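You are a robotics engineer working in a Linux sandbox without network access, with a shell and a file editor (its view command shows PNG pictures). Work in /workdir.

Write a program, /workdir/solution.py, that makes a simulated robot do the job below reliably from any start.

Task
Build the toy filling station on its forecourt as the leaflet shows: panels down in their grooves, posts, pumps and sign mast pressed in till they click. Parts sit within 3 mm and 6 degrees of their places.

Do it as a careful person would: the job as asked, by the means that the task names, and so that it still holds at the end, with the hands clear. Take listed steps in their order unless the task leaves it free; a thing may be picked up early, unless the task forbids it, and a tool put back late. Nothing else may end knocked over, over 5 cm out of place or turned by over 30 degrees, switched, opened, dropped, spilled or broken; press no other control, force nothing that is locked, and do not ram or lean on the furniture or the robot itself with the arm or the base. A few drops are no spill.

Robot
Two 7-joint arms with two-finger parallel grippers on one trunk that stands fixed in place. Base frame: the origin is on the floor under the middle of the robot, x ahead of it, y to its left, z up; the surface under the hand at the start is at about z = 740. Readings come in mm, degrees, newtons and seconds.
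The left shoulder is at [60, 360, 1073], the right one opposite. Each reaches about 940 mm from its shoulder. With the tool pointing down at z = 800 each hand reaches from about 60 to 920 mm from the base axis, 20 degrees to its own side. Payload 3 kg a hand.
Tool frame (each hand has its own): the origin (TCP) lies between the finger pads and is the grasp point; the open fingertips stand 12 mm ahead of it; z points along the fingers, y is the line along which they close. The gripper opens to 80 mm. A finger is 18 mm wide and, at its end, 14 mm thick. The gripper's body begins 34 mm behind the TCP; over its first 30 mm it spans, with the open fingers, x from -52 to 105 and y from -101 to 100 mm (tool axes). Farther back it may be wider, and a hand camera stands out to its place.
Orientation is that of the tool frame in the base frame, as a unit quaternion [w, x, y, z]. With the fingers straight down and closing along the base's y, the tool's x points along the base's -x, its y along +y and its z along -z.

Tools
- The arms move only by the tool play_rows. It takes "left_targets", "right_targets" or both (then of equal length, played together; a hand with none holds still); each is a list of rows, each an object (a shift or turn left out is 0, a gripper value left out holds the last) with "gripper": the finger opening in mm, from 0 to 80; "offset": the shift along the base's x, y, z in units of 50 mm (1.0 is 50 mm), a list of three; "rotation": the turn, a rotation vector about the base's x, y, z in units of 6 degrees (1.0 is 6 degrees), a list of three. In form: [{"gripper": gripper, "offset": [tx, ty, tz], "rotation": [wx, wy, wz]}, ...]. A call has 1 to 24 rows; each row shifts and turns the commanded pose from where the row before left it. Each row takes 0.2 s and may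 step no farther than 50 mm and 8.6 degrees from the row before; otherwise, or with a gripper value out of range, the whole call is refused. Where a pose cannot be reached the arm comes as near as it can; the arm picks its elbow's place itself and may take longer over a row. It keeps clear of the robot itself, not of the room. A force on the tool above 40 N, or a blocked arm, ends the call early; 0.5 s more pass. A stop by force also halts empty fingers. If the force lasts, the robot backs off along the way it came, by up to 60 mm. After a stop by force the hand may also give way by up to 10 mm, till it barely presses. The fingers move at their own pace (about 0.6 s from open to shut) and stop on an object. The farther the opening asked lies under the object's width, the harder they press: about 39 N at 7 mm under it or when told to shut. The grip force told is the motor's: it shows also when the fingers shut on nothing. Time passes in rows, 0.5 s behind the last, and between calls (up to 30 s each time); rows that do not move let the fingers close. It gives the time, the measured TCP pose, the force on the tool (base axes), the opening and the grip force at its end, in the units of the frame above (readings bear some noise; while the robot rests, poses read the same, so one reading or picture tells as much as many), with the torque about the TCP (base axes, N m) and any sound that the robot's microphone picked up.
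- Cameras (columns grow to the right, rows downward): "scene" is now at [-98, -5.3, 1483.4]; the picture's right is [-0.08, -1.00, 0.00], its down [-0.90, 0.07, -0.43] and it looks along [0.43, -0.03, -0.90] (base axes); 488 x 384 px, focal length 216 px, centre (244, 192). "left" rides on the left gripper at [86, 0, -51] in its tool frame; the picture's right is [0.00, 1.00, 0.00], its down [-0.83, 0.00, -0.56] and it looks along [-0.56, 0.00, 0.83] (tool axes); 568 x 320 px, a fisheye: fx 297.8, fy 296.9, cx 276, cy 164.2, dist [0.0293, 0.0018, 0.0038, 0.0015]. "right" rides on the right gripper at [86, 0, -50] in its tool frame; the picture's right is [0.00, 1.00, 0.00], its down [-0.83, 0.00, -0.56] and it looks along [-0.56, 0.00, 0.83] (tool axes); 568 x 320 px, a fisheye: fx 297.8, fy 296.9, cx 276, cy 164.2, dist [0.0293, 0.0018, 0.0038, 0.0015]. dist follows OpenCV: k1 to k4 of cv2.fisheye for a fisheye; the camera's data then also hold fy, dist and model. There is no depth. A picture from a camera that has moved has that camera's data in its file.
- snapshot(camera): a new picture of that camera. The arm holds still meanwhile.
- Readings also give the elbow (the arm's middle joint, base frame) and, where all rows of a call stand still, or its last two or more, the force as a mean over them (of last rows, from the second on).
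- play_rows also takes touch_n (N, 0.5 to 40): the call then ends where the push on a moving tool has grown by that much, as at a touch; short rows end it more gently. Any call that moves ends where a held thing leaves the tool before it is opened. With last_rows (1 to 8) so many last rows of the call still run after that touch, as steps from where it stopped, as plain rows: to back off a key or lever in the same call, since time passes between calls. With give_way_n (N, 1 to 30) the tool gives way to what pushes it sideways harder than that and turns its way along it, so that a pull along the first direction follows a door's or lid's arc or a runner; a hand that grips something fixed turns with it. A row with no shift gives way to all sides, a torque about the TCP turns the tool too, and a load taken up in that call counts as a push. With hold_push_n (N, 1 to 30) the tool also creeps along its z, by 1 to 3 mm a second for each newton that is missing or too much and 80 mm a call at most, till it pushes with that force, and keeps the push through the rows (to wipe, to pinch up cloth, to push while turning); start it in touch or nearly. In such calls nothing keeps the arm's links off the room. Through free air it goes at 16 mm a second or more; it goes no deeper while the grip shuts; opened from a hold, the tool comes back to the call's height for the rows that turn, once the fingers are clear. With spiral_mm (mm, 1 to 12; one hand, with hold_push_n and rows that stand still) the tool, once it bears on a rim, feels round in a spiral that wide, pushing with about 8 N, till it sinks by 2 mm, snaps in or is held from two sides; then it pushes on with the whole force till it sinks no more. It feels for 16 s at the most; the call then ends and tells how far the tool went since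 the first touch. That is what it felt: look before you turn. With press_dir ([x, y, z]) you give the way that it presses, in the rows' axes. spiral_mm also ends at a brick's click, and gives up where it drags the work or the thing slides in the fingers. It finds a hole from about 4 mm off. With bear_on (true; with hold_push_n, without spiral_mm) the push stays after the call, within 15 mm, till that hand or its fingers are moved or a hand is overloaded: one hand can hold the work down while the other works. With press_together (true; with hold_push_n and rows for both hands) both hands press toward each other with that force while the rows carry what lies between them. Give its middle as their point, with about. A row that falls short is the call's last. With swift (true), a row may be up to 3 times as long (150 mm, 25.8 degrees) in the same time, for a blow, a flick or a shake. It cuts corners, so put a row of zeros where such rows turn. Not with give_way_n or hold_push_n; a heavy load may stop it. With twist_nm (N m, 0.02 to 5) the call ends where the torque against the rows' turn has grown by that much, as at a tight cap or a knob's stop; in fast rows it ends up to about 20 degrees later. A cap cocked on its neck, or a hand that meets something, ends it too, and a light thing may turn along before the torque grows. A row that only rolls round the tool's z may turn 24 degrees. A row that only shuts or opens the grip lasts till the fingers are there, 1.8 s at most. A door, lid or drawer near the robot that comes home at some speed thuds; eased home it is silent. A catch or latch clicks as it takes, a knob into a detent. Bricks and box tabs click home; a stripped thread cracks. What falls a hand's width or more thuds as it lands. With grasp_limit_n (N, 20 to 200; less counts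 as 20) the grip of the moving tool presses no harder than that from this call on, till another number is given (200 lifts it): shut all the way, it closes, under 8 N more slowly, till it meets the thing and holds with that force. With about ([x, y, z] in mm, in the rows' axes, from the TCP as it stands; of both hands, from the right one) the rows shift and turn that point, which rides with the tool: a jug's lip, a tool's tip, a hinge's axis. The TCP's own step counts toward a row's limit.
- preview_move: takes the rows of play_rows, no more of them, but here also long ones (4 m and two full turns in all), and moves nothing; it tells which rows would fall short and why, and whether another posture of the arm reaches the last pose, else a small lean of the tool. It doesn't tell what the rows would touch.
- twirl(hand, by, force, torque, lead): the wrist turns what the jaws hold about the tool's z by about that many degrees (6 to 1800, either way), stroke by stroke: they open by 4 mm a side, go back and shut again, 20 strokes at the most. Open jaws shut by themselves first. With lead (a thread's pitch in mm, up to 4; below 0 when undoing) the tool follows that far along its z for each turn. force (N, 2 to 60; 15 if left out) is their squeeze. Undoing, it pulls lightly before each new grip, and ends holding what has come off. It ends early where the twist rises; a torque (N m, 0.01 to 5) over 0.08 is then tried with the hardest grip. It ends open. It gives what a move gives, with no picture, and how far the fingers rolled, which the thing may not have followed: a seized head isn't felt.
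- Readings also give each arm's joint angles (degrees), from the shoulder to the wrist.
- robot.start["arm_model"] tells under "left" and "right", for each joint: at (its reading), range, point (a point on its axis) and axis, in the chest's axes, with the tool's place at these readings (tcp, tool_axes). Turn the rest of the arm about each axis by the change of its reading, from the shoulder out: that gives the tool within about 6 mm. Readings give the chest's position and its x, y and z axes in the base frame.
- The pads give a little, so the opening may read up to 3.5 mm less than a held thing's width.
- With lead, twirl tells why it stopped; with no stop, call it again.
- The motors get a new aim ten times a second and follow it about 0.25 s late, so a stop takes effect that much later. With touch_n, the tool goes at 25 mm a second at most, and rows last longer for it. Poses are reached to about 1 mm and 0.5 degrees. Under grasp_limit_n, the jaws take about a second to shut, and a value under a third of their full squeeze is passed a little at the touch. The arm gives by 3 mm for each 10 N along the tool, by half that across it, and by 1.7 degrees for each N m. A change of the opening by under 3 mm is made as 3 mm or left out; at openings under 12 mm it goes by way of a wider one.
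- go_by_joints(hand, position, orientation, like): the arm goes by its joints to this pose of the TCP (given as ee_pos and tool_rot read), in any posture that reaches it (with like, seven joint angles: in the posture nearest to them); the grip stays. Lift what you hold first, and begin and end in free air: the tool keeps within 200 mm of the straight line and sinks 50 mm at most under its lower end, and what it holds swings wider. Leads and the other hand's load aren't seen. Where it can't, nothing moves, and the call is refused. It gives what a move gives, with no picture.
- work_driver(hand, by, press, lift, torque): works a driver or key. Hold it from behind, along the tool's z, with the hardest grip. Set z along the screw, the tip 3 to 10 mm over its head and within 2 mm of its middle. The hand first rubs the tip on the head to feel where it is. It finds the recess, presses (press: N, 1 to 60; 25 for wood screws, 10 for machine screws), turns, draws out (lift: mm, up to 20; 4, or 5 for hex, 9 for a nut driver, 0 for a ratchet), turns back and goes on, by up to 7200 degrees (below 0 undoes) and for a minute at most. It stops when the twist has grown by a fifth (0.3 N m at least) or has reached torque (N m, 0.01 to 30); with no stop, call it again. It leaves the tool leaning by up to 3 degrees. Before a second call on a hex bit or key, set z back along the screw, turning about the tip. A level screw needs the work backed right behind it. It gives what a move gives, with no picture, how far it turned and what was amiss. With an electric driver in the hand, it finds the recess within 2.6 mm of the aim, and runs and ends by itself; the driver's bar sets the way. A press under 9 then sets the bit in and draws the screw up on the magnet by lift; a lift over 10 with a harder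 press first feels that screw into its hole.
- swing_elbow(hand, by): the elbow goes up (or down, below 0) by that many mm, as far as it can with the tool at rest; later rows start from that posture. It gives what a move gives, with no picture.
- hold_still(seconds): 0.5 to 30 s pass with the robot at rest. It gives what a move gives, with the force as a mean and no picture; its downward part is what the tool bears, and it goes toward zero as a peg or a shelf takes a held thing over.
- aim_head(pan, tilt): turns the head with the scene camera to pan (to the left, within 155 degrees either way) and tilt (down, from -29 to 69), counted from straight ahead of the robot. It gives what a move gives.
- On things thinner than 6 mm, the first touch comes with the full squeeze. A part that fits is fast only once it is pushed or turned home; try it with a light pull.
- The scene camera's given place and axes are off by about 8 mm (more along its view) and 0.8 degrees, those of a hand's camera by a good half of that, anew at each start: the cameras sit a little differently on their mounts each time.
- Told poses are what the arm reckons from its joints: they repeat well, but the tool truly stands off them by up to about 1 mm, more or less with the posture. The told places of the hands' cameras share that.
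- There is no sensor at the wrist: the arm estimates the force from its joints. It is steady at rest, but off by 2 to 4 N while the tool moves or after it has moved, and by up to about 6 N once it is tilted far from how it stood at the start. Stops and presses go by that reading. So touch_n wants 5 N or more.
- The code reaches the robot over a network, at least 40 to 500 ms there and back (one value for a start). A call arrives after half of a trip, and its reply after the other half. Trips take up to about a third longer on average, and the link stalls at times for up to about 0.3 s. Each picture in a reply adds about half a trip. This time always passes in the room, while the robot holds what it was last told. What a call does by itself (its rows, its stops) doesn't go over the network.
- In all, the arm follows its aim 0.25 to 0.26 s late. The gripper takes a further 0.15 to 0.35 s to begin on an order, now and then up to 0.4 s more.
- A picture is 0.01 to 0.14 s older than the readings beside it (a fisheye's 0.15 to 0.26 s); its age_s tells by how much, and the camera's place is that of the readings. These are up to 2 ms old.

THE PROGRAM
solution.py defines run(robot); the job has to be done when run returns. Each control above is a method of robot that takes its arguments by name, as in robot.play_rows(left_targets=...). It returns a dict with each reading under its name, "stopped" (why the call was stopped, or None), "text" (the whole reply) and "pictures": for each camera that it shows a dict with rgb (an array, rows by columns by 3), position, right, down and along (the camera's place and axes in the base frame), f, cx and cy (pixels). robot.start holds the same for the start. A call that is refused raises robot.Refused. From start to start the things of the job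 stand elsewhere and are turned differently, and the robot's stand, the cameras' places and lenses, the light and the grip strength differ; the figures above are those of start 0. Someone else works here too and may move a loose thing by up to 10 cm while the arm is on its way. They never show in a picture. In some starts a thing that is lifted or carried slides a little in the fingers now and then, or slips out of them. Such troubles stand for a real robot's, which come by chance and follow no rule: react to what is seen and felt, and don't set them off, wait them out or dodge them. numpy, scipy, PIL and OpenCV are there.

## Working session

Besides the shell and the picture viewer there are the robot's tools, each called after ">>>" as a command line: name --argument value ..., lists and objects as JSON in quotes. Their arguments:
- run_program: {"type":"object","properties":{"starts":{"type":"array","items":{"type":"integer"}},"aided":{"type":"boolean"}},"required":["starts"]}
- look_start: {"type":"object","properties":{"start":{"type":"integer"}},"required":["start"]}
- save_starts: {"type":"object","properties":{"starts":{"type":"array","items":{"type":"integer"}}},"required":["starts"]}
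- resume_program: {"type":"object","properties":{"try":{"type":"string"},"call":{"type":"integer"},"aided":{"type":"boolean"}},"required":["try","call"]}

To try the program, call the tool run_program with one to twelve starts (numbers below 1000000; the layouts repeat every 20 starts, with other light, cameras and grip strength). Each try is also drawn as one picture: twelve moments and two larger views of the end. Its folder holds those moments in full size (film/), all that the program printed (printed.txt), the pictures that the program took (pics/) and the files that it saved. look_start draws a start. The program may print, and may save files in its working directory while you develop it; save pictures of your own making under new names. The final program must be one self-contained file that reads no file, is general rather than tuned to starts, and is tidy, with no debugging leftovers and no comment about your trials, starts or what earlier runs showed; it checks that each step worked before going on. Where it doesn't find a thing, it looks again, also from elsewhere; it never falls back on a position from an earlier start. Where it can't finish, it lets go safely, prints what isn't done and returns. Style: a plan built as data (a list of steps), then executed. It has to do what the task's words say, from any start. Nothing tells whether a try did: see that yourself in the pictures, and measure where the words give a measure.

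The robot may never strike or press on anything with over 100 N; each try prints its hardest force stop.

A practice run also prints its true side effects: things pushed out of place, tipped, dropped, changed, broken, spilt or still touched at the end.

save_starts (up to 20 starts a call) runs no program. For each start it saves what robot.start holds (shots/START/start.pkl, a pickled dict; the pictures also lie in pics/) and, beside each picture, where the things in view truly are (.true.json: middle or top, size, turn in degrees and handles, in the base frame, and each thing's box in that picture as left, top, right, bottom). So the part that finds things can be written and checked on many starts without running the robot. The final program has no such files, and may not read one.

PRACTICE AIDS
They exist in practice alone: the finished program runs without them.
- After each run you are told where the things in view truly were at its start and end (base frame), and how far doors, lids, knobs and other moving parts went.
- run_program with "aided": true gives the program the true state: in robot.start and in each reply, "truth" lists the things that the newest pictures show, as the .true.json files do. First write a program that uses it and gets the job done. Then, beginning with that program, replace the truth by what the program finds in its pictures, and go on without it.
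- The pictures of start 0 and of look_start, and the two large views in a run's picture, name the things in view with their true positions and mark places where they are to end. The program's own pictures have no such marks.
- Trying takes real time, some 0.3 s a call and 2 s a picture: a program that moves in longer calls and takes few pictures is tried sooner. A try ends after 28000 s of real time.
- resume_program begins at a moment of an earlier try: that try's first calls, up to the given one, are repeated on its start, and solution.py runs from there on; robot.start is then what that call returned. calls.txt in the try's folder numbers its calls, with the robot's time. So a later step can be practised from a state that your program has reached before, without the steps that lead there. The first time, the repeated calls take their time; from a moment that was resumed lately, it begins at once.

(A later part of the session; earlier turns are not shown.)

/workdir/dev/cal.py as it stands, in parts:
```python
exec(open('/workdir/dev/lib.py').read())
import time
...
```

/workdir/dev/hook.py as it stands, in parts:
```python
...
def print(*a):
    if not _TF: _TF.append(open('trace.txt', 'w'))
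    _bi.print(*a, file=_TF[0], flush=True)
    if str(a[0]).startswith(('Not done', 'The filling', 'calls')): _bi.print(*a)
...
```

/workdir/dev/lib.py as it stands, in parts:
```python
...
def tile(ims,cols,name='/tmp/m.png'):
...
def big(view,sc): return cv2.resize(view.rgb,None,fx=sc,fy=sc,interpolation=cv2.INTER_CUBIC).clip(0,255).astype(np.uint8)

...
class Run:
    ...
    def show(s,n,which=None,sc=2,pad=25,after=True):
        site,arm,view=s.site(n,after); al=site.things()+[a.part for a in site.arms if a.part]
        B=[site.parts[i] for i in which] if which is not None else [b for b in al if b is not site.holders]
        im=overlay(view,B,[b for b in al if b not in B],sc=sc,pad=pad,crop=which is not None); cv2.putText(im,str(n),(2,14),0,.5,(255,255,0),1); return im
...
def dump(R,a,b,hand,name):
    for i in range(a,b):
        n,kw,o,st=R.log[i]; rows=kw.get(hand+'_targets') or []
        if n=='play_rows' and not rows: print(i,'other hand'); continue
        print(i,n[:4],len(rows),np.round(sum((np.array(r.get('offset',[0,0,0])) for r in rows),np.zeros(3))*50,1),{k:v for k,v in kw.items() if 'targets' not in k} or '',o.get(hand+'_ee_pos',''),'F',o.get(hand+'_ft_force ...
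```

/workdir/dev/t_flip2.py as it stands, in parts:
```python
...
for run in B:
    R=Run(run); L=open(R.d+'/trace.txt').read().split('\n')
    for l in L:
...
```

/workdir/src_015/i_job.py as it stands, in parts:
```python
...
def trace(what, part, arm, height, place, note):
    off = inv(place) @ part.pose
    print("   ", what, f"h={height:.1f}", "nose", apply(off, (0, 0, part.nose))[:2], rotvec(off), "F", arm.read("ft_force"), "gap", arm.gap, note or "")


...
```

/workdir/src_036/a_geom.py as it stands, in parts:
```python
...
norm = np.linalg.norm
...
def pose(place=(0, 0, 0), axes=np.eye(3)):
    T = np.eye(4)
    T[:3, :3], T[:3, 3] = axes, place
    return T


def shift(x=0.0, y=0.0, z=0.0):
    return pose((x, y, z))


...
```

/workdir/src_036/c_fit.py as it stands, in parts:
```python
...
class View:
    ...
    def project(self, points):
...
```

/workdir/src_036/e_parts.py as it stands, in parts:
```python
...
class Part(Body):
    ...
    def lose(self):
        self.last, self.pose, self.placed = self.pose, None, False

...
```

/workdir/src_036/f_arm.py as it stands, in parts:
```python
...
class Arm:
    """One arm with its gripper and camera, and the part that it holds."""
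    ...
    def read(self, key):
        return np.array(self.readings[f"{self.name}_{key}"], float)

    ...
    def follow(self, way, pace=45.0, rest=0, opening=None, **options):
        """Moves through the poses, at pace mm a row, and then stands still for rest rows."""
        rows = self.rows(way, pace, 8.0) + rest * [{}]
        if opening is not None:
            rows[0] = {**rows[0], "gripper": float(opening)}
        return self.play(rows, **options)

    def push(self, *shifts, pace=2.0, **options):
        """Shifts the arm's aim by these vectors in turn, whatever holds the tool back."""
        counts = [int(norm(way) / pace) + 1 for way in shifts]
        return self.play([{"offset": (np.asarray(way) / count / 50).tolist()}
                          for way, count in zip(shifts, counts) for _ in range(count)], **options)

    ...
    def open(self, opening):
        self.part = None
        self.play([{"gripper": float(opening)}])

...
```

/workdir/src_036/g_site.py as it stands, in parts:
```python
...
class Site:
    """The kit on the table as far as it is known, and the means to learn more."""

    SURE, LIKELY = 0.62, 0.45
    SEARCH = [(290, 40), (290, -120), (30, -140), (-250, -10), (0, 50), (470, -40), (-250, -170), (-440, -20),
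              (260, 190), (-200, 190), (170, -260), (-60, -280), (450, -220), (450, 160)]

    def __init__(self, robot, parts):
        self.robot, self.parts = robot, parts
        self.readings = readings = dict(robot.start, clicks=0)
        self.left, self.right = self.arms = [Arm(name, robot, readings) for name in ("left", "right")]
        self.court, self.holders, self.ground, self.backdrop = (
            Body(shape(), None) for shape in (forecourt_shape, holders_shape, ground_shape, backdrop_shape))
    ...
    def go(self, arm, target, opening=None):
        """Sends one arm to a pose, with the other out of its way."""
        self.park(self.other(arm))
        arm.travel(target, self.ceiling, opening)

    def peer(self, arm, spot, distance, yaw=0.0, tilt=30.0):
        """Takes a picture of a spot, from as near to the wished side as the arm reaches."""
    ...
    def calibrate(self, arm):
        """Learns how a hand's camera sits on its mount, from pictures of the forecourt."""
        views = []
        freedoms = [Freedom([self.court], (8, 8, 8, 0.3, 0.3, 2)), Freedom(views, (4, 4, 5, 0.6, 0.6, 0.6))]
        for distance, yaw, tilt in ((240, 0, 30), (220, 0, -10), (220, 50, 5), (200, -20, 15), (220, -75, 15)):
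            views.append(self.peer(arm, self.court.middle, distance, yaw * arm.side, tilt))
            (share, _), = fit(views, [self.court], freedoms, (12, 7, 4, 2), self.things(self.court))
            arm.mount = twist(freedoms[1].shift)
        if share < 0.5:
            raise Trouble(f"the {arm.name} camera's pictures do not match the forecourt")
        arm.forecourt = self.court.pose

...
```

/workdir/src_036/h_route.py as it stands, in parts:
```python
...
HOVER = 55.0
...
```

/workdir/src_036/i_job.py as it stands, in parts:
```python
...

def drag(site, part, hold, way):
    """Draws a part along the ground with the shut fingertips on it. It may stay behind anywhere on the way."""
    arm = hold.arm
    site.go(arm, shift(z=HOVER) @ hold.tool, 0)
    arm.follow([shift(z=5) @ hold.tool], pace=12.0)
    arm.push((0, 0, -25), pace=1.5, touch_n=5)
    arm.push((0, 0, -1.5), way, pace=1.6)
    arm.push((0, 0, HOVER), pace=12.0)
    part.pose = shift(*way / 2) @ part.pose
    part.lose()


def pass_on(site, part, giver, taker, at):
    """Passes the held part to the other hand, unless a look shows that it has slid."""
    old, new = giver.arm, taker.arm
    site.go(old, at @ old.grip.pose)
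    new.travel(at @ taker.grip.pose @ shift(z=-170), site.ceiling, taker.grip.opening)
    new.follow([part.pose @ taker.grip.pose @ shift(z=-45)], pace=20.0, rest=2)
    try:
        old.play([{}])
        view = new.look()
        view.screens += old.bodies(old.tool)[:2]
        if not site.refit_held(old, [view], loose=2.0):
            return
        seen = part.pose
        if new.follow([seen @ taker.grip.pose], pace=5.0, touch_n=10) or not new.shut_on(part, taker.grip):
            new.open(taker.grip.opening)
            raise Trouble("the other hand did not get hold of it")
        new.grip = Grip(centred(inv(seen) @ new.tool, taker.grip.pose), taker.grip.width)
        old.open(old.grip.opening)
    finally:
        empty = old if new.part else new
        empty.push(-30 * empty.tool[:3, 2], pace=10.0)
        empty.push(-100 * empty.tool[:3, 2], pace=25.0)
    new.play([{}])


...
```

```bash
cd /workdir && grep -H "] drag" runs/*/trace.txt | cut -c1-200 | tail -30; cat > /tmp/d.py <<'E'
exec(open('/workdir/dev/lib.py').read())
import re
for f in sorted(glob.glob('/workdir/runs/*/trace.txt')):
    ns=[int(m) for m in re.findall(r'\[(\d+)\] drag',open(f).read())]
    if not ns or not os.path.exists(f.replace('trace.txt','log.pkl')): continue
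    R=Run(f.split('/')[-2])
    for n in ns[:2]:
        print(f.split('/')[-2],n)
        for i in range(n+1,min(n+14,len(R.log))):
            nm,kw,o,st=R.log[i]
            for hand in('left','right'):
                rows=kw.get(hand+'_targets')
                if rows and nm=='play_rows' and o.get(hand+'_finger_gap',99)<3:
                    print('  ',i,len(rows),np.round(sum((np.array(r.get('offset',[0,0,0])) for r in rows),np.zeros(3))*50,1),o[hand+'_ee_pos'],o[hand+'_ft_force'],'STOP' if o.get('stopped') else '')
E
python /tmp/d.py | tail -70
```

```text
runs/021_start113/trace.txt:   [668] drag r w0.0 at[ -3. -28.  25.] lean20 yaw-0 c1.2+2.2 [-154.55  -41.41    0.  ] [458. -22. 772.]
runs/021_start113/trace.txt:   [693] drag r w0.0 at[ -2. -28.  24.] lean20 yaw20 c1.2+2.7 [-144.89   38.82    0.  ] [451. -24. 771.]
runs/021_start113/trace.txt:   [714] drag r w0.0 at[ -1. -27.  31.] lean20 yaw60 c1.2+3.3 [-140.    0.    0.] [440. -15. 771.]
runs/021_start113/trace.txt:   [732] drag r w0.0 at[ -2. -27.  23.] lean20 yaw20 c1.2+2.6 [-130.    0.    0.] [433. -11. 771.]
runs/021_start113/trace.txt:   [747] drag l w0.0 at[ -3. -27.  24.] lean20 yaw180 c1.2+2.8 [-130.    0.    0.] [429.  -8. 771.]
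runs/021_start113/trace.txt:   [768] drag l w0.0 at[ -3. -27.  24.] lean20 yaw180 c1.2+1.7 [-120.    0.    0.] [424.  -5. 771.]
runs/021_start114/trace.txt:   [107] drag l w0.0 at[ -5. -21.  35.] lean0 yaw0 c0.1+1.6 [-7.07  7.07  0.  ] [508. 277. 756.]
runs/021_start114/trace.txt:   [131] drag l w0.0 at[ -5. -21.  34.] lean0 yaw-0 c0.1+1.8 [-7.07  7.07  0.  ] [502. 282. 756.]
runs/021_start114/trace.txt:   [143] drag l w0.0 at[ -5. -21.  35.] lean0 yaw0 c0.1+2.2 [ 7.07 -7.07  0.  ] [495. 290. 756.]
runs/031_start321/trace.txt:   [157] drag l w0.0 at[ -5. -26.  31.] lean0 yaw-20 c0.1+1.4 [ 41.41 154.55   0.  ] [724. 193. 761.]
runs/033_start321/trace.txt:   [0] drag l w0.0 at[ -5. -26.  31.] lean0 yaw-20 c0.1+1.4 [ 41.41 154.55   0.  ] [724. 193. 761.]
runs/033_start321/trace.txt:   [16] drag l w0.0 at[ -5. -25.  33.] lean0 yaw-20 c0.1+1.5 [ 41.41 154.55   0.  ] [723. 196. 762.]
runs/033_start321/trace.txt:   [32] drag l w0.0 at[ -4. -25.  32.] lean0 yaw-20 c0.1+1.6 [ 41.41 154.55   0.  ] [724. 197. 761.]
runs/033_start321/trace.txt:   [48] drag l w0.0 at[ -5. -25.  32.] lean0 yaw-20 c0.1+1.6 [ 41.41 154.55   0.  ] [723. 198. 761.]
runs/033_start321/trace.txt:   [64] drag l w0.0 at[ -8. -26.  32.] lean20 yaw-40 c1.2+1.5 [21.21 21.21  0.  ] [724. 200. 756.]
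runs/033_start321/trace.txt:   [245] drag l w0.0 at[ 16. -15.  34.] lean0 yaw-140 c0.3+1.2 [48.3  12.94  0.  ] [776. 380. 750.]
runs/033_start321/trace.txt:   [281] drag l w0.0 at[-16. -16.  34.] lean0 yaw-20 c0.3+0.4 [48.3  12.94  0.  ] [779. 381. 751.]
runs/034_start321/trace.txt:   [0] drag l w0.0 at[ -5. -26.  31.] lean0 yaw-20 c0.1+1.4 [ 41.41 154.55   0.  ] [724. 193. 761.]
runs/034_start321/trace.txt:   [16] drag l w0.0 at[ -4. -24.  33.] lean0 yaw-20 c0.1+1.6 [ 41.41 154.55   0.  ] [723. 196. 761.]
runs/034_start321/trace.txt:   [32] drag l w0.0 at[ -5. -24.  33.] lean0 yaw-20 c0.1+1.8 [ 41.41 154.55   0.  ] [724. 197. 762.]
runs/035_start342/trace.txt:   [155] drag l w0.0 at[30. 17. 45.] lean0 yaw-60 c0.1+0.0 [-5.18 19.32  0.  ] [565. 336. 770.]
runs/035_start342/trace.txt:   [314] drag l w0.0 at[29. 17. 45.] lean0 yaw-60 c0.1+0.0 [-5.18 19.32  0.  ] [566. 336. 770.]
runs/035_start342/trace.txt:   [341] drag l w0.0 at[-8. 25. 31.] lean20 yaw40 c1.2+2.3 [ -0. -90.   0.] [437. 365. 748.]
runs/035_start342/trace.txt:   [370] drag l w0.0 at[30. 16. 45.] lean0 yaw-60 c0.1+0.0 [-10.    17.32   0.  ] [566. 337. 769.]
runs/035_start342/trace.txt:   [469] drag l w0.0 at[30. 16. 45.] lean0 yaw-60 c0.1+0.0 [-5.18 19.32  0.  ] [566. 337. 770.]
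runs/035_start342/trace.txt:   [487] drag l w0.0 at[30. 16. 45.] lean0 yaw-60 c0.1+0.0 [-5.18 19.32  0.  ] [565. 337. 770.]
runs/035_start342/trace.txt:   [499] drag l w0.0 at[30. 16. 45.] lean0 yaw-60 c0.1+0.0 [-5.18 19.32  0.  ] [566. 337. 770.]
runs/035_start342/trace.txt:   [517] drag l w0.0 at[ -1. -25.  34.] lean20 yaw-100 c2.1+2.3 [-18.12 -67.61   0.  ] [437. 357. 749.]
runs/035_start342/trace.txt:   [552] drag l w0.0 at[  6. -31.  44.] lean0 yaw-60 c0.1+0.0 [-5.18 19.32  0.  ] [565. 337. 770.]
runs/035_start342/trace.txt:   [594] drag l w0.0 at[  6. -31.  45.] lean0 yaw-60 c0.1+0.0 [-5.18 19.32  0.  ] [565. 337. 770.]
   138 9 [ 24.5   6.9 110. ] [523.7, 298.5, 940.5] [0.9, -0.1, -3.4] 
031_start321 157
   159 5 [ -0.5   0.3 -46.8] [718.0, 194.5, 842.2] [0.3, 1.3, 0.9] 
   160 5 [  0.5  -0.3 -50.4] [718.5, 194.3, 791.4] [-0.9, 1.2, 2.4] 
   161 17 [  0.   0. -25.] [718.5, 194.1, 783.5] [0.7, 2.0, 1.8] STOP
   162 24 [ 9.4 35.2 -1.5] [727.1, 228.5, 781.9] [0.0, 0.5, -0.1] 
   163 24 [ 9.8 36.7  0. ] [737.2, 264.3, 781.9] [0.6, 0.9, 1.5] 
   164 24 [ 9.8 36.7  0. ] [746.9, 300.3, 781.9] [0.9, -1.0, -1.4] 
   165 24 [ 9.8 36.7  0. ] [756.8, 336.9, 781.1] [-0.3, 1.0, 0.7] 
   166 6 [2.5 9.2 0. ] [758.5, 345.2, 782.1] [0.1, 1.8, 0.4] 
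   167 5 [ 0.  0. 55.] [759.0, 345.3, 837.3] [0.8, 2.1, -0.9] 
   168 9 [-19.9  -7.7 102.4] [738.8, 337.4, 938.5] [0.7, 0.7, 1.9] 
033_start321 0
   2 5 [  0.4   0.1 -46.9] [719.0, 194.4, 841.4] [-0.5, 1.3, 0.9] 
   3 5 [ -0.5  -0.2 -49.6] [718.1, 194.3, 792.5] [0.8, 1.9, 0.8] 
   4 17 [  0.   0. -25.] [718.7, 194.4, 783.5] [0.3, 1.2, 0.4] STOP
   5 24 [ 9.4 35.2 -1.5] [727.4, 228.9, 781.4] [-1.3, 1.2, 1.3] 
   6 24 [ 9.8 36.7  0. ] [736.7, 264.5, 781.6] [-0.8, 1.9, 1.0] 
   7 24 [ 9.8 36.7  0. ] [746.3, 300.9, 781.6] [1.2, -0.1, 0.0] 
   8 24 [ 9.8 36.7  0. ] [756.5, 336.7, 781.3] [-0.1, 0.2, 0.8] 
   9 6 [2.5 9.2 0. ] [759.2, 346.3, 781.3] [1.4, 0.2, 0.5] 
   10 5 [ 0.  0. 55.] [758.5, 346.2, 837.2] [0.3, 1.6, -1.5] 
   11 9 [-12.3 -75.7 104.8] [746.3, 269.9, 941.5] [1.5, 3.2, -0.1] 
033_start321 16
   18 5 [  0.3  -0.4 -47.5] [716.9, 196.6, 841.6] [-0.2, 1.2, 1.1] 
   19 5 [  0.2   0.2 -50.2] [717.5, 196.4, 791.9] [-1.3, 1.6, 0.8] 
   20 17 [  0.   0. -25.] [717.5, 196.6, 783.0] [0.4, 0.6, 1.7] STOP
   21 24 [ 9.4 35.2 -1.5] [726.8, 231.3, 781.4] [0.3, 0.4, 0.1] 
   22 24 [ 9.8 36.7  0. ] [736.1, 267.2, 780.9] [-1.3, 0.8, -0.6] 
   23 24 [ 9.8 36.7  0. ] [746.1, 302.9, 781.6] [-0.6, -1.1, 1.5] 
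   24 24 [ 9.8 36.7  0. ] [755.1, 338.8, 781.2] [0.3, 3.3, 1.7] 
   25 6 [2.5 9.2 0. ] [757.8, 347.8, 781.1] [-0.3, 2.1, 0.6] 
   26 5 [ 0.  0. 55.] [757.6, 347.8, 836.2] [0.2, 1.1, 0.3] 
   27 9 [-12.6 -74.3 105.8] [744.9, 274.1, 942.0] [-0.3, -0.1, 0.7] 
034_start321 0
   2 5 [  0.2  -0.1 -46.4] [719.1, 194.4, 842.0] [-0.2, 1.3, 0.2] 
   3 5 [ -0.6  -0.2 -50.2] [718.2, 194.0, 792.2] [1.4, 3.0, 0.4] 
   4 17 [  0.   0. -25.] [718.9, 194.4, 783.6] [0.9, 1.7, -1.1] STOP
   5 24 [ 9.4 35.2 -1.5] [728.0, 228.2, 782.0] [1.6, 1.1, 2.1] 
   6 24 [ 9.8 36.7  0. ] [736.9, 265.1, 781.5] [0.0, 1.7, 0.0] 
   7 24 [ 9.8 36.7  0. ] [746.8, 300.3, 781.7] [0.4, 0.9, 1.4] 
   8 24 [ 9.8 36.7  0. ] [756.4, 337.4, 781.5] [0.9, -0.4, -1.7] 
   9 6 [2.5 9.2 0. ] [759.1, 345.6, 781.4] [1.1, -0.8, 2.7] 
   10 5 [ 0.  0. 55.] [758.9, 345.4, 836.3] [-0.5, 1.9, 0.4] 
   11 9 [-12.7 -74.9 105.7] [746.0, 270.3, 942.3] [1.1, -0.5, 0.1] 
034_start321 16
   18 5 [  0.6  -0.5 -47.5] [717.9, 195.9, 840.9] [1.6, 1.2, -0.3] 
   19 5 [ -0.4   0.2 -50.2] [717.4, 195.3, 791.3] [0.5, 0.3, 0.5] 
   20 17 [  0.   0. -25.] [717.4, 195.6, 783.5] [0.9, 1.4, 0.8] STOP
   21 24 [ 9.4 35.2 -1.5] [726.6, 230.2, 781.6] [-1.3, 0.0, 0.3] 
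   22 24 [ 9.8 36.7  0. ] [736.5, 266.1, 781.9] [1.5, 0.0, -0.4] 
   23 24 [ 9.8 36.7  0. ] [745.7, 302.2, 782.0] [0.3, 0.0, 0.2] 
   24 24 [ 9.8 36.7  0. ] [755.5, 338.2, 781.5] [-1.8, 2.4, 0.6] 
   25 6 [2.5 9.2 0. ] [757.8, 347.4, 781.7] [0.4, 2.0, 1.7] 
   26 5 [ 0.  0. 55.] [757.6, 347.2, 836.8] [-0.6, -0.2, 0.5] 
   27 9 [-12.1 -74.3 105.2] [745.7, 272.8, 942.6] [1.0, 0.5, 0.9] 
035_start342 155
   157 4 [  0.   -0.8 -28.3] [563.4, 333.5, 860.4] [0.5, -0.5, -0.4] 
   158 5 [  0.    0.5 -49.8] [563.4, 334.4, 810.3] [-0.3, 0.3, -0.1] 
   159 17 [  0.   0. -25.] [563.6, 334.3, 797.8] [-0.9, -1.0, 1.0] STOP
   160 14 [-5.2 19.3 -1.5] [557.9, 353.7, 796.3] [-0.6, -1.4, 0.6] 
   161 5 [ 0.  0. 55.] [557.6, 354.0, 851.6] [0.3, 0.8, -1.2] 
   162 14 [33.   2.9 87.9] [591.9, 356.5, 939.0] [-0.5, -0.7, -1.6] 
035_start342 314
   316 4 [  0.6   0.4 -28.4] [563.6, 334.4, 860.0] [-0.4, 0.1, 0.2] 
   317 5 [  0.4  -0.3 -50. ] [564.1, 333.7, 809.7] [-0.8, -0.2, -0.1] 
   318 17 [  0.   0. -25.] [564.7, 333.6, 798.6] [0.8, -0.4, 0.9] STOP
   319 14 [-5.2 19.3 -1.5] [558.8, 353.0, 796.9] [0.4, -1.8, -0.1] 
   320 5 [ 0.  0. 55.] [558.6, 353.2, 852.3] [0.4, 0.2, -0.4] 
   321 14 [32.6  3.7 87.2] [591.4, 356.5, 939.5] [1.4, 0.3, -1.4] 
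```

```bash
cd /workdir && python - <<'E'
import re
p='src/g_site.py'; s=open(p).read()
s=s.replace('''        for distance, yaw, tilt in ((240, 0, 30), (220, 0, -10), (220, 50, 5), (200, -20, 15), (220, -75, 15)):
            views.append(self.peer(arm, self.court.middle, distance, yaw * arm.side, tilt))
''','''        for aside, distance, yaw, tilt in self.ROUND:
            spot = self.court.middle - arm.side * aside * self.court.pose[:3, 0]
            views.append(self.peer(arm, spot, distance, yaw * arm.side, tilt))
''')
s=s.replace('''    SEARCH = [''','''    ROUND = [(0, 240, 0, 30), (190, 260, 0, 30), (-110, 260, 0, 30), (0, 220, 0, -10), (0, 220, 50, 5),
             (0, 200, -20, 15), (0, 220, -75, 15)]
    SEARCH = [''')
open(p,'w').write(s)
E
cat dev/resume.py dev/drop.py dev/drops.sh; sed -n 1,60p runs/034_start321/trace.txt | cut -c1-170; cat > /tmp/v.py <<'E'
exec(open('/workdir/dev/lib.py').read())
R=Run('034_start321'); print(R.snaps[:12])
ims=[R.show(n,[1,2,3,4,5,6][:0] or None,sc=2) for n in R.snaps[:2]]
tile(ims,1)
E
python /tmp/v.py
```

```text
"""python dev/resume.py RUN N: writes /tmp/res.py, which restores the program's state after its call N."""
import sys,pickle,base64,numpy as np
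sys.path.insert(0,'/workdir/dev'); import replay as RP
d,log=RP.calls(sys.argv[1]); n=int(sys.argv[2]); st=RP.decode(log[0][2]); st.pop('truth',None)
st['pictures']={c:{**p,'rgb':p['rgb'][:8,:8].copy()} for c,p in st['pictures'].items()}
open('/tmp/res.py','w').write('import base64\nRESUME = _pk.loads(base64.b64decode(%r))\n'%base64.b64encode(pickle.dumps(dict(start=st,state=log[n+1][3]))))
print(d,'call',n-sum(c[0]=='preview_move' and 0 for c in log[:n+1]))

import random as _rnd
DROP = dict(budget=None, done=set(), rnd=None)
_play, _shut = Arm.play, Arm.shut_on
def _shut2(arm, part, grip):
    r = _shut(arm, part, grip)
    if DROP['rnd'] is None: DROP['rnd'] = _rnd.Random(int(abs(arm.robot.start['left_ee_pos'][0]) * 1000 + arm.robot.start['pictures']['scene']['rgb'].sum()))
    if r and part.name not in DROP['done']:
        DROP['done'].add(part.name); R = DROP['rnd']
        DROP['budget'] = (R.uniform(15, 90) if R.random() < 0.3 else R.uniform(90, 430)) if R.random() < DROP_P.get(part.name.split()[0], DROP_P['*']) else None
    return r
def _play2(arm, rows, **o):
    if arm.part and DROP['budget'] is not None and not o:
        for i, r in enumerate(rows):
            DROP['budget'] -= 50 * norm(r.get('offset', [0]))
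            if DROP['budget'] < 0:
                DROP['budget'] = None
                print(f'   [{LOG.n}] FORCED DROP {arm.part.name}')
                _play(arm, rows[:i + 1])
                arm.robot.play_rows(**{f'{arm.name}_targets': [{'gripper': min(80.0, arm.grip.width + 8)}, {}, {}, {}]})
                r = arm.robot.play_rows(**{f'{arm.name}_targets': [{'gripper': 0.0}]})
                return arm.take_in(r)
    return _play(arm, rows, **o)
Arm.play, Arm.shut_on = _play2, _shut2
_ds2 = do_step
def do_step(site, part):
    if part.name in DROP.setdefault('failed', []): return False
    if not _ds2(site, part):
        print('STEP FAILED', part.name); DROP['failed'].append(part.name)
        for arm in site.arms:
            if arm.part:
                with contextlib.suppress(Trouble): advance(site, arm.part, True)
        return not any(a.part for a in site.arms)
    return True
DROP_P = {'post': 0.3, '*': 0.4}
sh dev/show.sh $1 ${2:-130} | awk '/^==/{on=0} /FORCED|slipped/{on=1} on' | grep -v "push h\|vantage\|heard=snap\|refit_forecourt\|slipped out\|LOST"
== post 3 233.1
   [0] NO ROUTE
   [0] drag l w0.0 at[ -5. -26.  31.] lean0 yaw-20 c0.1+1.4 [ 41.41 154.55   0.  ] [724. 193. 761.]
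   [4] play_rows stopped=stopped in row 9 (left hand): the force on the tool changed by as much as was asked; the commanded pose now lies on the row's line, as far along 
   [10] LOST post 3 placed=False
   [16] refit_lying post 3 0.74 v=2 n=7 [723. 196. 761.] err 1 tilt 95/99 d=262
   [16] NO ROUTE
   [16] drag l w0.0 at[ -4. -24.  33.] lean0 yaw-20 c0.1+1.6 [ 41.41 154.55   0.  ] [723. 196. 761.]
   [20] play_rows stopped=stopped in row 7 (left hand): the force on the tool changed by as much as was asked; the commanded pose now lies on the row's line, as far along
   [26] LOST post 3 placed=False
   [32] refit_lying post 3 0.72 v=2 n=7 [724. 197. 762.] err 1 tilt 94/98 d=261
   [32] NO ROUTE
   [32] drag l w0.0 at[ -5. -24.  33.] lean0 yaw-20 c0.1+1.8 [ 41.41 154.55   0.  ] [724. 197. 762.]
   [36] play_rows stopped=stopped in row 8 (left hand): the force on the tool changed by as much as was asked; the commanded pose now lies on the row's line, as far along
   [42] LOST post 3 placed=False
   [48] refit_lying post 3 0.76 v=2 n=7 [724. 197. 761.] err 1 tilt 98/98 d=263
   [48] route 1.0s l w16.0 at[ 0. -9. 12.] lean2 yaw-80 c0.5+1.7 -> r w16.0 at[ 0.  0. 59.] lean20 yaw-1 c2.8+0.0 meet [ 684. -130.  926.]
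   [58] route 0.6s  -> r w16.0 at[ 0.  0. 59.] lean20 yaw-1 c2.8+0.0 meet [ 684. -130.  926.]
   [66] held 0.81/109 moved [-1.21  0.32 -0.47  0.13 -0.89 -0.14] gap 15.5
   [73] route 0.4s  -> r w16.0 at[ 0.  1. 59.] lean20 yaw89 c3.0+0.0 
   [78] vantage yaw-45 lean26 d258
   [83] held 0.87/68 0.78/144 moved [-0.37  0.25 -0.45 -0.13  0.56  0.01] gap 15.7
   [88] push h=9.2 nose [-0.08  0.04] [-0.14 -0.32 -0.3 ] F [ 0.2 -3.7  5.8] 
   [92] held 0.58/70 0.85/142 moved [ 0.07  0.29  0.13 -0.05 -0.37 -0.04] gap 15.7
   [98] push h=5.1 nose [0.2  0.23] [-0.01  0.1   0.26] F [ 1.5 -3.1 -1.5] 
   [99] push h=1.4 nose [0.11 0.11] [-0.02  0.08  0.18] F [ 1.8  0.  -1.7] 
   [103] play_rows stopped=None heard=snap
   [110] sits [ 0.03 -0.07  0.46 -0.02 -0.18  0.74]
== post 4 463.5
   [110] route 0.9s l w16.0 at[ 0.  0. 59.] lean1 yaw-90 c0.1+0.0 -> l w16.0 at[ 0.  0. 59.] lean0 yaw-90 c0.2+0.0 
   [127] vantage yaw45 lean26 d318
   [132] held 0.79/66 0.68/144 moved [-1.69  0.27  0.95  0.38 -2.74  0.04] gap 15.7
   [136] push h=4.8 nose [0.27 0.08] [-0.09 -0.43  0.32] F [ 2.3 -0.9  1.3] 
   [137] push h=1.5 nose [ 0.28 -0.03] [-0.09 -0.43  0.32] F [0.6 0.1 1.4] 
   [140] play_rows stopped=None heard=snap
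   [147] sits [ 0.05  0.03  0.1  -0.04 -0.05  0.41]
== yellow wall 515.6
   [147] route 0.3s l w4.0 at[ 0.  0. 60.] lean0 yaw-91 c0.3+0.0 -> l w4.0 at[ 0.  0. 60.] lean0 yaw-90 c0.4+0.6 
   [164] vantage yaw45 lean26 d318
   [169] held 0.96/90 0.84/112 moved [ 0.05  0.29  0.23 -0.12 -0.28  0.07] gap 3.6
   [174] push h=72.6 nose [0.3  0.02] [0.31 0.4  0.09] F [1.5 0.5 0.4] 
   [175] push h=1.7 nose [-0.49  0.03] [0.31 0.4  0.09] F [0.1 0.1 0.8] 
   [183] sits [ 0.91  0.21  1.24 -0.13 -0.55  0.03]
== blue window 562.2
   [183] route 0.3s l w4.0 at[ 0.  0. 60.] lean10 yaw-90 c0.4+0.0 -> l w4.0 at[ 0.  0. 60.] lean10 yaw180 c0.5+0.0 
   [198] vantage yaw90 lean26 d318
   [203] held 0.89/94 0.81/152 moved [-0.21 -0.4  -0.13 -0.16 -0.07 -0.07] gap 3.6
   [215] push h=71.8 nose [-0.17  0.37] [ 0.07  0.46 -0.16] F [1.3 1.8 0.4] 
   [216] push h=1.5 nose [0.01 0.42] [ 0.07  0.46 -0.16] F [-0.4  0.1  1.4] 
   [224] sits [ 0.28 -1.37  0.61 -1.16  0.19 -0.67]
== red door 616.2
   [224] route 0.3s l w4.0 at[ 0.  0. 60.] lean3 yaw-90 c0.1+0.0 -> l w4.0 at[ 0.  0. 60.] lean0 yaw-91 c0.1+0.5 
   [241] vantage yaw45 lean26 d318
   [246] held 0.97/92 0.89/142 moved [-0.63  0.21 -0.23 -0.02  0.05  0.3 ] gap 3.6
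   [248] push h=72.6 nose [-0.45  0.07] [-0.24  0.21 -0.17] F [ 1.1  0.9 -0.1] 
   [249] push h=1.2 nose [ 0.75 -0.24] [-0.23  0.05 -0.17] F [2.1 1.6 2.5] 
   [257] sits [0.33 0.64 1.   0.45 0.39 0.12]
== roof 660.3
   [257] route 1.4s r w15.9 at[-2.  0. 25.] lean20 yaw72 c1.5+0.1 -> r w15.9 at[-2.  0. 25.] lean20 yaw90 c3.5+0.1 
   [262] refit_lying red pump 0.65 v=1 n=5 [ 664. -256.  759.] err 4 tilt 90/90 d=241
[13, 16, 29, 32, 45, 48, 51, 66, 82, 83, 91, 92]
(1288, 1140, 3)
```

```bash
cd /workdir && cat > /tmp/v.py <<'E'
exec(open('/workdir/dev/lib.py').read())
R=Run('034_start321')
ims=[]
for n in (13,16):
    site,arm,view=R.site(n); c=view.project(np.array([724,196,761.])); im=big(view,4); x,y=(c*4).astype(int)
    ims.append(np.ascontiguousarray(im[max(y-260,0):y+260,max(x-300,0):x+300][::-1,::-1]))
tile(ims,2)
E
python /tmp/v.py
```

```text
(524, 1208, 3)
```

View /tmp/m.png

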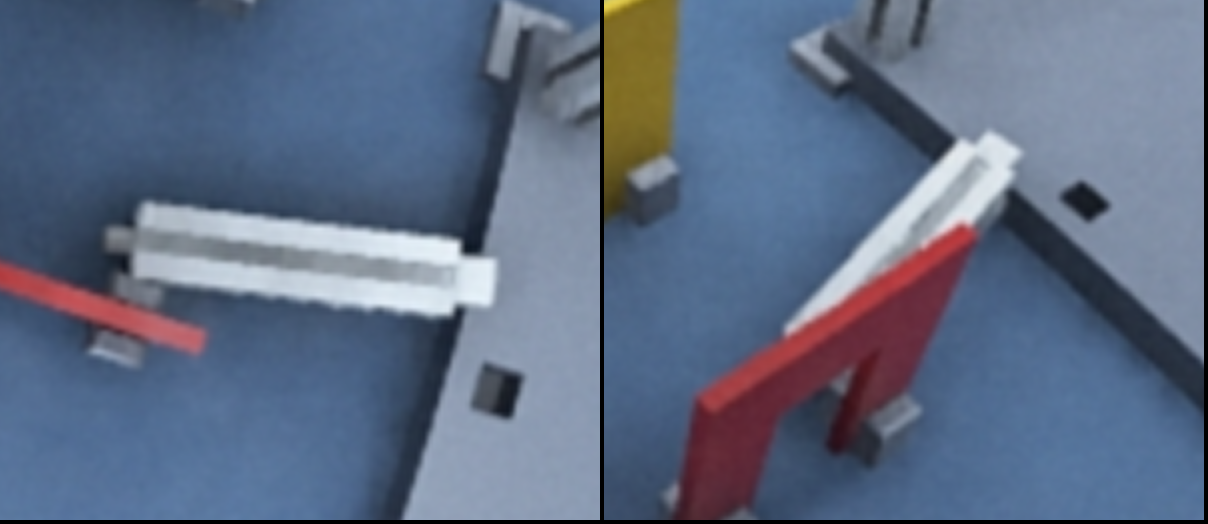

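```bash
cd /workdir && python - <<'E'
p='src/i_job.py'; s=open(p).read()
old=s[s.index('def drag(site'):s.index('def pass_on')]
new='''def drag(site, part, hold, way):
    """Draws a part along the ground with the shut fingertips on it, till it is there, catches or stays behind."""
    arm, strokes = hold.arm, int(norm(way) / 10) + 1
    site.go(arm, shift(z=HOVER) @ hold.tool, 0)
    arm.follow([shift(z=5) @ hold.tool], pace=12.0)
    arm.push((0, 0, -25), pace=1.5, touch_n=5)
    start = arm.tool
    for _ in range(strokes):
        stopped = arm.push(way / strokes, hold_push_n=5, press_dir=[0, 0, -1])
        if stopped or norm(arm.read("ft_force")[:2]) > 9 or (start - arm.tool)[2, 3] > 9:
            break
    part.pose = shift(*(arm.tool - start)[:2, 3]) @ part.pose
    arm.push((0, 0, HOVER), pace=12.0)
    part.lose()


'''
s=s.replace(old,new); open(p,'w').write(s)
E
python dev/resume.py 031_start321 157; cat > /tmp/one.py <<'E'
_ds9 = do_step
def do_step(site, part):
    if part.placed: return True
    _ds9(site, part); return False
_p9 = Arm.push
def _push9(arm, *a, **k):
    r = _p9(arm, *a, **k)
    if 'hold_push_n' in k: print(f'   [{LOG.n}] stroke', arm.read('ee_pos'), arm.read('ft_force'), r or '')
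    return r
Arm.push = _push9
E
sh dev/build.sh /tmp/res.py /tmp/one.py; head -3 runs/031_start321/calls.txt; grep -n "" runs/031_start321/calls.txt | sed -n 155,160p | cut -c1-120; head -5 runs/034_start321/calls.txt | cut -c1-200
```

```text
/workdir/runs/031_start321 call 157
1 2.7 s play_rows
2 3.9 s play_rows
3 6.9 s play_rows
155:155 231.8 s play_rows
156:156 233.0 s play_rows
157:157 233.1 s snapshot
158:158 244.3 s play_rows
159:159 245.9 s play_rows
160:160 247.5 s play_rows
1 2.7 s play_rows
2 3.9 s play_rows
3 6.9 s play_rows
4 8.8 s play_rows
5 10.0 s aim_head
```

>>> resume_program --try "031_start321" --call 157 --aided true

```text
start 321: the program ran to its end; ended at 424 s after 103 calls; force stops 0; side effects: none; picture: runs/039_start321/film.png
truly, at the start (base frame, mm): red door panel middle [700.0, 250.0, 782.0], turned -90.0 degrees; blue window panel middle [700.0, 350.0, 782.0], turned -90.0 degrees; yellow wall panel middle [785.0, 250.0, 782.0], turned -90.0 degrees; red shop roof middle [591.0, -345.0, 762.0], turned 72.0 degrees; black toy ramp middle [704.0, -189.0, 758.0], turned -172.0 degrees; grooved post middle [610.0, 225.0, 792.0], turned -90.0 degrees; grooved post middle [610.0, 280.0, 792.0], turned -90.0 degrees; grooved post middle [610.0, 335.0, 792.0], turned -90.0 degrees; grooved post middle [610.0, 390.0, 792.0], turned -90.0 degrees; red toy fuel pump middle [665.0, -253.0, 758.0], turned -180.0 degrees; green toy fuel pump middle [785.0, -136.0, 758.0], turned -97.0 degrees; yellow sign mast middle [668.0, -109.0, 755.0], turned 91.0 degrees; toy forecourt middle [705.0, 34.0, 755.0], turned -90.0 degrees; filling station kit board middle [690.0, 20.0, 752.0], turned -90.0 degrees
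truly, at the end (base frame, mm): red door panel middle [699.0, 250.0, 783.0], turned -90.0 degrees; blue window panel middle [700.0, 350.0, 782.0], turned -90.0 degrees; yellow wall panel middle [785.0, 250.0, 782.0], turned -90.0 degrees; red shop roof middle [591.0, -345.0, 762.0], turned 72.0 degrees; black toy ramp middle [704.0, -189.0, 758.0], turned -172.0 degrees; grooved post middle [781.0, 142.0, 796.0], turned -90.0 degrees; grooved post middle [781.0, 70.0, 796.0], turned -90.0 degrees; grooved post middle [709.0, 142.0, 796.0], turned 0.0 degrees; grooved post middle [610.0, 390.0, 792.0], turned -90.0 degrees; red toy fuel pump middle [665.0, -253.0, 758.0], turned -180.0 degrees; green toy fuel pump middle [785.0, -136.0, 758.0], turned -97.0 degrees; yellow sign mast middle [668.0, -109.0, 755.0], turned 91.0 degrees
Not done: post 4, yellow wall, blue window, red door, roof, sign mast, red pump, green pump, ramp
calls 103 cpu 25 wall 195
```

```bash
cd /workdir && cut -c1-150 runs/039_start321/trace.txt | head -70
```

```text
== post 3 233.1
   [0] NO ROUTE
   [0] drag l w0.0 at[ -5. -26.  31.] lean0 yaw-20 c0.1+1.4 [ 41.41 154.55   0.  ] [724. 193. 761.]
   [4] play_rows stopped=stopped in row 7 (left hand): the force on the tool changed by as much as was asked; the commanded pose now lies on the row's
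   [5] stroke [721.2 203.2 781.9] [0.2 2.2 2.3] 
   [6] stroke [723.6 211.1 781.2] [0.2 0.7 3.8] 
   [7] stroke [726.5 221.3 779.6] [-0.1 -0.1  0.8] 
   [8] stroke [729.3 229.4 776. ] [-1.3 -0.2  3.9] 
   [9] stroke [732.2 237.2 776. ] [-0.6 -1.7  5.6] 
   [10] stroke [734.9 247.1 775.9] [-0.3 -2.4  4.4] 
   [11] stroke [736.7 256.  775.9] [-0.4 -2.6  4.7] 
   [12] stroke [739.6 264.5 776.2] [-0.6 -2.2  4.6] 
   [13] stroke [742.1 273.  776.1] [-0.2 -2.8  5.5] 
   [14] stroke [744.8 282.2 776. ] [-0.2 -1.9  5.3] 
   [15] stroke [747.6 291.5 776. ] [ 0.9 -3.   7. ] 
   [16] stroke [749.1 300.  775.9] [ 0.7 -3.   3. ] 
   [17] stroke [752.2 309.6 776. ] [ 0.3 -2.9  7.4] 
   [18] stroke [754.  319.4 775.9] [ 1.8 -1.3  4.6] 
   [19] stroke [757.1 327.  776.1] [-0.1 -0.7  5.5] 
   [20] stroke [759.8 337.  776. ] [-1.  -1.1  4.4] 
   [21] stroke [762.1 345.4 776.1] [ 1.4 -0.4  5.7] 
   [22] LOST post 3 placed=False
   [28] refit_lying post 3 0.70 v=2 n=7 [758. 321. 756.] err 0 tilt 90/90 d=260
   [28] NO ROUTE
   [28] drag l w0.0 at[ -2. -25.  37.] lean20 yaw-40 c1.4+2.2 [70.71 70.71  0.  ] [758. 321. 756.]
   [32] play_rows stopped=stopped in row 7 (left hand): the force on the tool changed by as much as was asked; the commanded pose now lies on the row'
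   [33] stroke [762.9 330.7 779.7] [-1.  -1.6  4.7] 
   [34] stroke [770.5 338.8 779.7] [-0.6 -2.7  4.6] 
   [35] stroke [777.1 345.9 779.7] [-0.7 -0.2  5. ] 
   [36] stroke [784.2 353.2 779.6] [-1.2 -1.3  5. ] 
   [37] stroke [791.7 360.6 779.9] [ 0.1 -0.2  2.1] 
   [38] stroke [798.9 367.  779.7] [-2.2 -0.1  3.4] 
   [39] stroke [805.6 374.  779.7] [-2.1 -0.2  3.8] 
   [40] (row 6: the arm is stretched; short by 0.0 mm and 0.0 degrees)
   [40] stroke [811.9 381.2 779.5] [-0.1  1.6  6. ] 
   [41] (row 2: the arm is stretched; short by 2.0 mm and 0.0 degrees)
   [41] stroke [812.  382.  779.7] [0.2 2.  4.2] 
   [42] (row 1: the arm is stretched; short by 0.0 mm and 0.0 degrees)
   [42] stroke [812.2 383.2 779.7] [-0.2  2.2  3.9] 
   [43] LOST post 3 placed=False
   [49] refit_lying post 3 0.80 v=2 n=7 [813. 379. 756.] err 1 tilt 90/90 d=264
   [49] route 2.8s l w16.0 at[ 0. -9. 14.] lean0 yaw-80 c0.7+2.0 -> r w16.0 at[ 0.  0. 59.] lean20 yaw-1 c2.8+0.0 meet [ 684. -130.  920.]
   [59] route 0.8s  -> r w16.0 at[ 0.  0. 59.] lean20 yaw-1 c2.8+0.0 meet [ 684. -130.  920.]
   [67] held 0.82/110 moved [-1.42  0.63 -0.51  0.07 -2.36 -0.36] gap 15.2
   [74] route 0.7s  -> r w16.0 at[ 0. -1. 59.] lean20 yaw-1 c2.8+0.0 
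   [79] vantage yaw-105 lean26 d288
   [84] held 0.77/72 0.78/115 moved [ 0.   -0.26 -0.42 -0.37  0.94  0.18] gap 15.8
   [86] push h=4.4 nose [0.05 0.18] [ 0.24 -0.22  0.04] F [ 1.1 -2.3 -0.2] 
   [87] push h=2.3 nose [ 0.34 -0.02] [ 0.24 -0.22  0.04] F [ 0.9 -2.3 -0.2] 
   [91] play_rows stopped=None heard=snap
   [98] sits [ 0.22 -0.63  0.48 -0.29 -0.1  -1.85]
   [102] go_by_joints right True [ 430. -360. 1036.] elbow [ -22.9 -338.2 1388.1]
Not done: post 4, yellow wall, blue window, red door, roof, sign mast, red pump, green pump, ramp
calls 103 cpu 25 wall 195
```

```bash
cd /workdir && cat runs/0[23]*/trace.txt | grep "refit_forecourt" | awk '{print $4}' | sort -n | awk '{b=int($1*20)/20; c[b]++} END{for(k in c) print k,c[k]}' | sort -n; grep -H "refit_forecourt" runs/0[23]*/trace.txt | awk '$5<0.5' | cut -c1-140 | head -30; cat src/d_find.py
```

```text
0.2 1
0.25 3
0.3 7
0.35 1
0.4 2
0.45 1
0.5 3
0.55 6
0.6 8
0.65 17
0.7 20
0.75 47
0.8 74
0.85 132
0.9 96
0.95 16
runs/021_start104/trace.txt:   [617] refit_forecourt right 0.44 [-0.22  0.03  0.03  0.08  0.02 -0.08]
runs/021_start110/trace.txt:   [425] refit_forecourt right 0.25 [-0.06 -0.53 -0.19 -0.1  -0.05  0.23]
runs/021_start110/trace.txt:   [431] refit_forecourt right 0.29 [-0.18 -0.43 -0.37 -0.17 -0.04  0.21]
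runs/021_start110/trace.txt:   [441] refit_forecourt right 0.31 [-0.25 -0.36 -0.37 -0.19 -0.03  0.25]
runs/021_start110/trace.txt:   [448] refit_forecourt right 0.30 [-0.24 -0.26 -0.24 -0.19 -0.02  0.21]
runs/021_start110/trace.txt:   [458] refit_forecourt right 0.31 [-0.37 -0.28 -0.07 -0.12  0.02  0.2 ]
runs/021_start110/trace.txt:   [471] refit_forecourt right 0.31 [-0.37 -0.44 -0.21 -0.18 -0.01  0.23]
runs/021_start110/trace.txt:   [481] refit_forecourt right 0.29 [-0.27 -0.1  -0.1  -0.12  0.02  0.21]
runs/021_start110/trace.txt:   [488] refit_forecourt right 0.32 [-0.21 -0.38 -0.18 -0.15 -0.03  0.23]
runs/021_start110/trace.txt:   [501] refit_forecourt right 0.22 [-0.3  -0.4  -0.35 -0.15 -0.    0.13]
runs/021_start110/trace.txt:   [509] refit_forecourt right 0.33 [-0.49 -0.18 -0.28 -0.18  0.    0.16]
runs/021_start110/trace.txt:   [517] refit_forecourt right 0.39 [ 0.76 -1.87 -0.02  0.08 -0.05 -0.95]
runs/028_start204/trace.txt:   [112] refit_forecourt right 0.43 [-0.3   2.    0.24  0.08 -0.01  0.09]
runs/028_start204/trace.txt:   [179] refit_forecourt right 0.46 [-0.23  1.82  0.34  0.11  0.01  0.09]
runs/031_start317/trace.txt:   [531] refit_forecourt right 0.30 [ 0.63 -0.04  0.78 -0.06  0.08 -0.12]
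# ---------------------------------------------------------------- finding things in pictures

def rough_forecourt(view, height):
    """Finds the grey forecourt on its blue board. Gives its pose and how alike the picture is."""
    step, half = 5.0, 100
    x, y = np.meshgrid(np.arange(-300, 1500, step), np.arange(-900, 900, step))
    pixels = view.project(np.dstack([x, y, np.full_like(x, height)]))
    red, _, blue = np.moveaxis(view.sample(pixels), -1, 0)
    blueness = (np.clip((blue - red) / (blue + 20), 0.0, 0.4) * view.inside(pixels)).astype(np.float32)
    grid = np.dstack([*np.meshgrid(*[np.arange(-half, half + 1) * step] * 2), np.zeros((2 * half + 1,) * 2)])
    tries = []
    for angle in range(-150, -29, 3):
        local = apply(turn("z", -angle), grid)[..., :2]
        beyond = (np.abs(local - BOARD_MIDDLE) - np.divide(BOARD_SIZE, 2)).max(2)
        slab = (np.abs(local) < (115, 90)).all(2)
        kinds = (slab, (beyond < 0) & ~slab, (beyond >= 0) & (beyond < 40))
        template = sum(weight * kind / kind.sum() for weight, kind in zip((-0.5, 1.0, -0.5), kinds))
        scores = cv2.matchTemplate(blueness, template.astype(np.float32), cv2.TM_CCORR)
        _, score, _, (column, row) = cv2.minMaxLoc(scores)
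        at = row + half, column + half
        tries.append((score / 0.3, shift(x[at], y[at], height) @ turn("z", angle)))
    return max(tries, key=lambda t: t[0])


class Finder:
    """Finds where in a picture a part's edges could lie, leaving out what is known."""

    REACH = 28

    def __init__(self, view, part, known, ground):
        self.view, self.part, self.ground = view, part, ground
        self.grey = part.colour == "grey"
        free = np.ones(view.rgb.shape[:2], np.float32)
        alike = [other for other in known if self.grey or other.colour == part.colour]
        label = [Body(label_shape(), ground.pose)] if self.grey else []
        for body in [*view.screens, *alike, *label]:
            if view.inside(view.project(body.middle), -60):
                for piece in body.shape.pieces:
                    corners = view.project(apply(body.pose, piece)).round().astype(np.int32)
                    cv2.fillConvexPoly(free, cv2.convexHull(corners), 0)
        free = cv2.erode(free, np.ones((7, 7)))
        image = view.rgb / 12 if self.grey else 5 * tone(view.rgb, part.colour)[..., None]
        down, right = np.gradient(image, axis=(0, 1))
        maps = []
        for angle in np.arange(16) * np.pi / 8:
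            across, along = np.cos(angle) * right + np.sin(angle) * down, np.cos(angle) * down - np.sin(angle) * right
            fall = norm(across, axis=2) if self.grey else -across[..., 0]
            clear = (np.clip(fall - norm(along, axis=2), 0, 1) * free).astype(np.float32)
            clear = cv2.GaussianBlur(cv2.dilate(clear, np.ones((3, 3))), (0, 0), 1.0)
            maps.append(np.pad(clear - 0.5 * cv2.blur(clear, (21, 21)), self.REACH))
        maps = np.array(maps)
        self.windows = np.lib.stride_tricks.sliding_window_view(maps, (2 * self.REACH + 1,) * 2, (1, 2))
        self.busy = (maps.max(0) > 0.4)[self.REACH:, self.REACH:]

    def spots(self):
        """Places all over the picture, as far as they are near and show edges of the part's colour."""
        height, width = self.view.rgb.shape[:2]
        step = 2 * self.REACH
        for top, left in itertools.product(range(0, height - 10, step), range(0, width - 10, step)):
            spot = self.view.on_level(np.add((left, top), self.REACH), self.ground.pose[2, 3])
            near = self.busy[max(top - 20, 0):top + step + 20, max(left - 20, 0):left + step + 20]
            if norm(spot - self.view.pose[:3, 3]) < 450 and near.sum() > 150:
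                yield spot

    def scan(self, at):
        """Shifts a pose sideways to where it matches best nearby. Gives the score and that pose."""
        guess = Body(self.part.shape, at)
        edges = visible_edges(self.view, guess, [guess])
        used = np.flatnonzero(self.grey | (edges["colour"] == self.part.colour))[::2]
        column, row = edges["pixel"][used].round().astype(int).T
        facing = np.round(np.arctan2(*edges["across"][used].T[::-1]) * 8 / np.pi).astype(int) % 16
        weight = np.bincount(edges["line"])[edges["line"][used]].astype(np.float32) ** -0.5
        scores = np.einsum("n,nij->ji", weight, self.windows[facing, row, column, ::2, ::2]) / (weight.sum() + 2)
        best = 2 * np.array(np.unravel_index(scores.argmax(), scores.shape)) - self.REACH
        there = self.view.on_level(self.view.project(guess.middle) + best, guess.middle[2])
        return scores.max(), shift(*(there - guess.middle)) @ at

    def sightings(self, spots, attitudes):
        """The best match near each spot, for each attitude and heading."""
        found = []
        for spot, attitude in itertools.product(spots, attitudes):
            for yaw in range(0, 360 // len(self.part.twins) if abs(attitude[2, 2]) > 0.99 else 360, 8):
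                guess = Body(self.part.shape, lay(self.part.shape, turn("z", yaw) @ attitude, spot, self.ground))
                centre = self.view.on_level(self.view.project(spot), guess.middle[2])
                found.append(self.scan(shift(*(centre - guess.middle)) @ guess.pose))
        return found

    def confirm(self, score, at, eye):
        """Adds this picture's word to a sighting from another eye, and moves it to where the two agree."""
        middle, own_eye = apply(at, self.part.shape.middle), self.view.pose[:3, 3]
        own_score, own = self.scan(at)
        rays = np.column_stack([middle - eye, own_eye - apply(own, self.part.shape.middle)])
        lengths = np.linalg.lstsq(rays, own_eye - eye, rcond=None)[0]
        own_score *= np.exp(-(norm(rays @ lengths - own_eye + eye) / 6) ** 2)
        return score + own_score, (shift(*(lengths[0] - 1) * rays[:, 0]) @ at if own_score > score / 3 else at)


def likeliest(part, sightings, most):
    """The poses of the best sightings that differ from each other."""
    best = []
    for score, at in sorted(sightings, key=lambda sighting: -sighting[0]):
        if len(best) == most or score < 0.15:
            break
        if not any(part.is_near(at, other, 12, 15) for _, other in best):
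            best.append((score, at))
    return best


def on_board(spot, ground):
    return (np.abs(apply(inv(ground.pose), spot)[:2] - BOARD_MIDDLE) < np.divide(BOARD_SIZE, 2)).all()


def lay(shape, attitude, spot, ground):
    """The pose of a shape in this attitude, on the ground with its middle over the spot."""
    on_slab = (np.abs(apply(inv(ground.pose), spot)[:2]) < (115, 90)).all()
    level = ground.pose[2, 3] - SLAB * (not on_slab) - BOARD * (not on_board(spot, ground))
    middle = apply(attitude, shape.middle)
    return shift(*(spot - middle)[:2], level - (shape.corners @ attitude[2, :3]).min()) @ attitude
```

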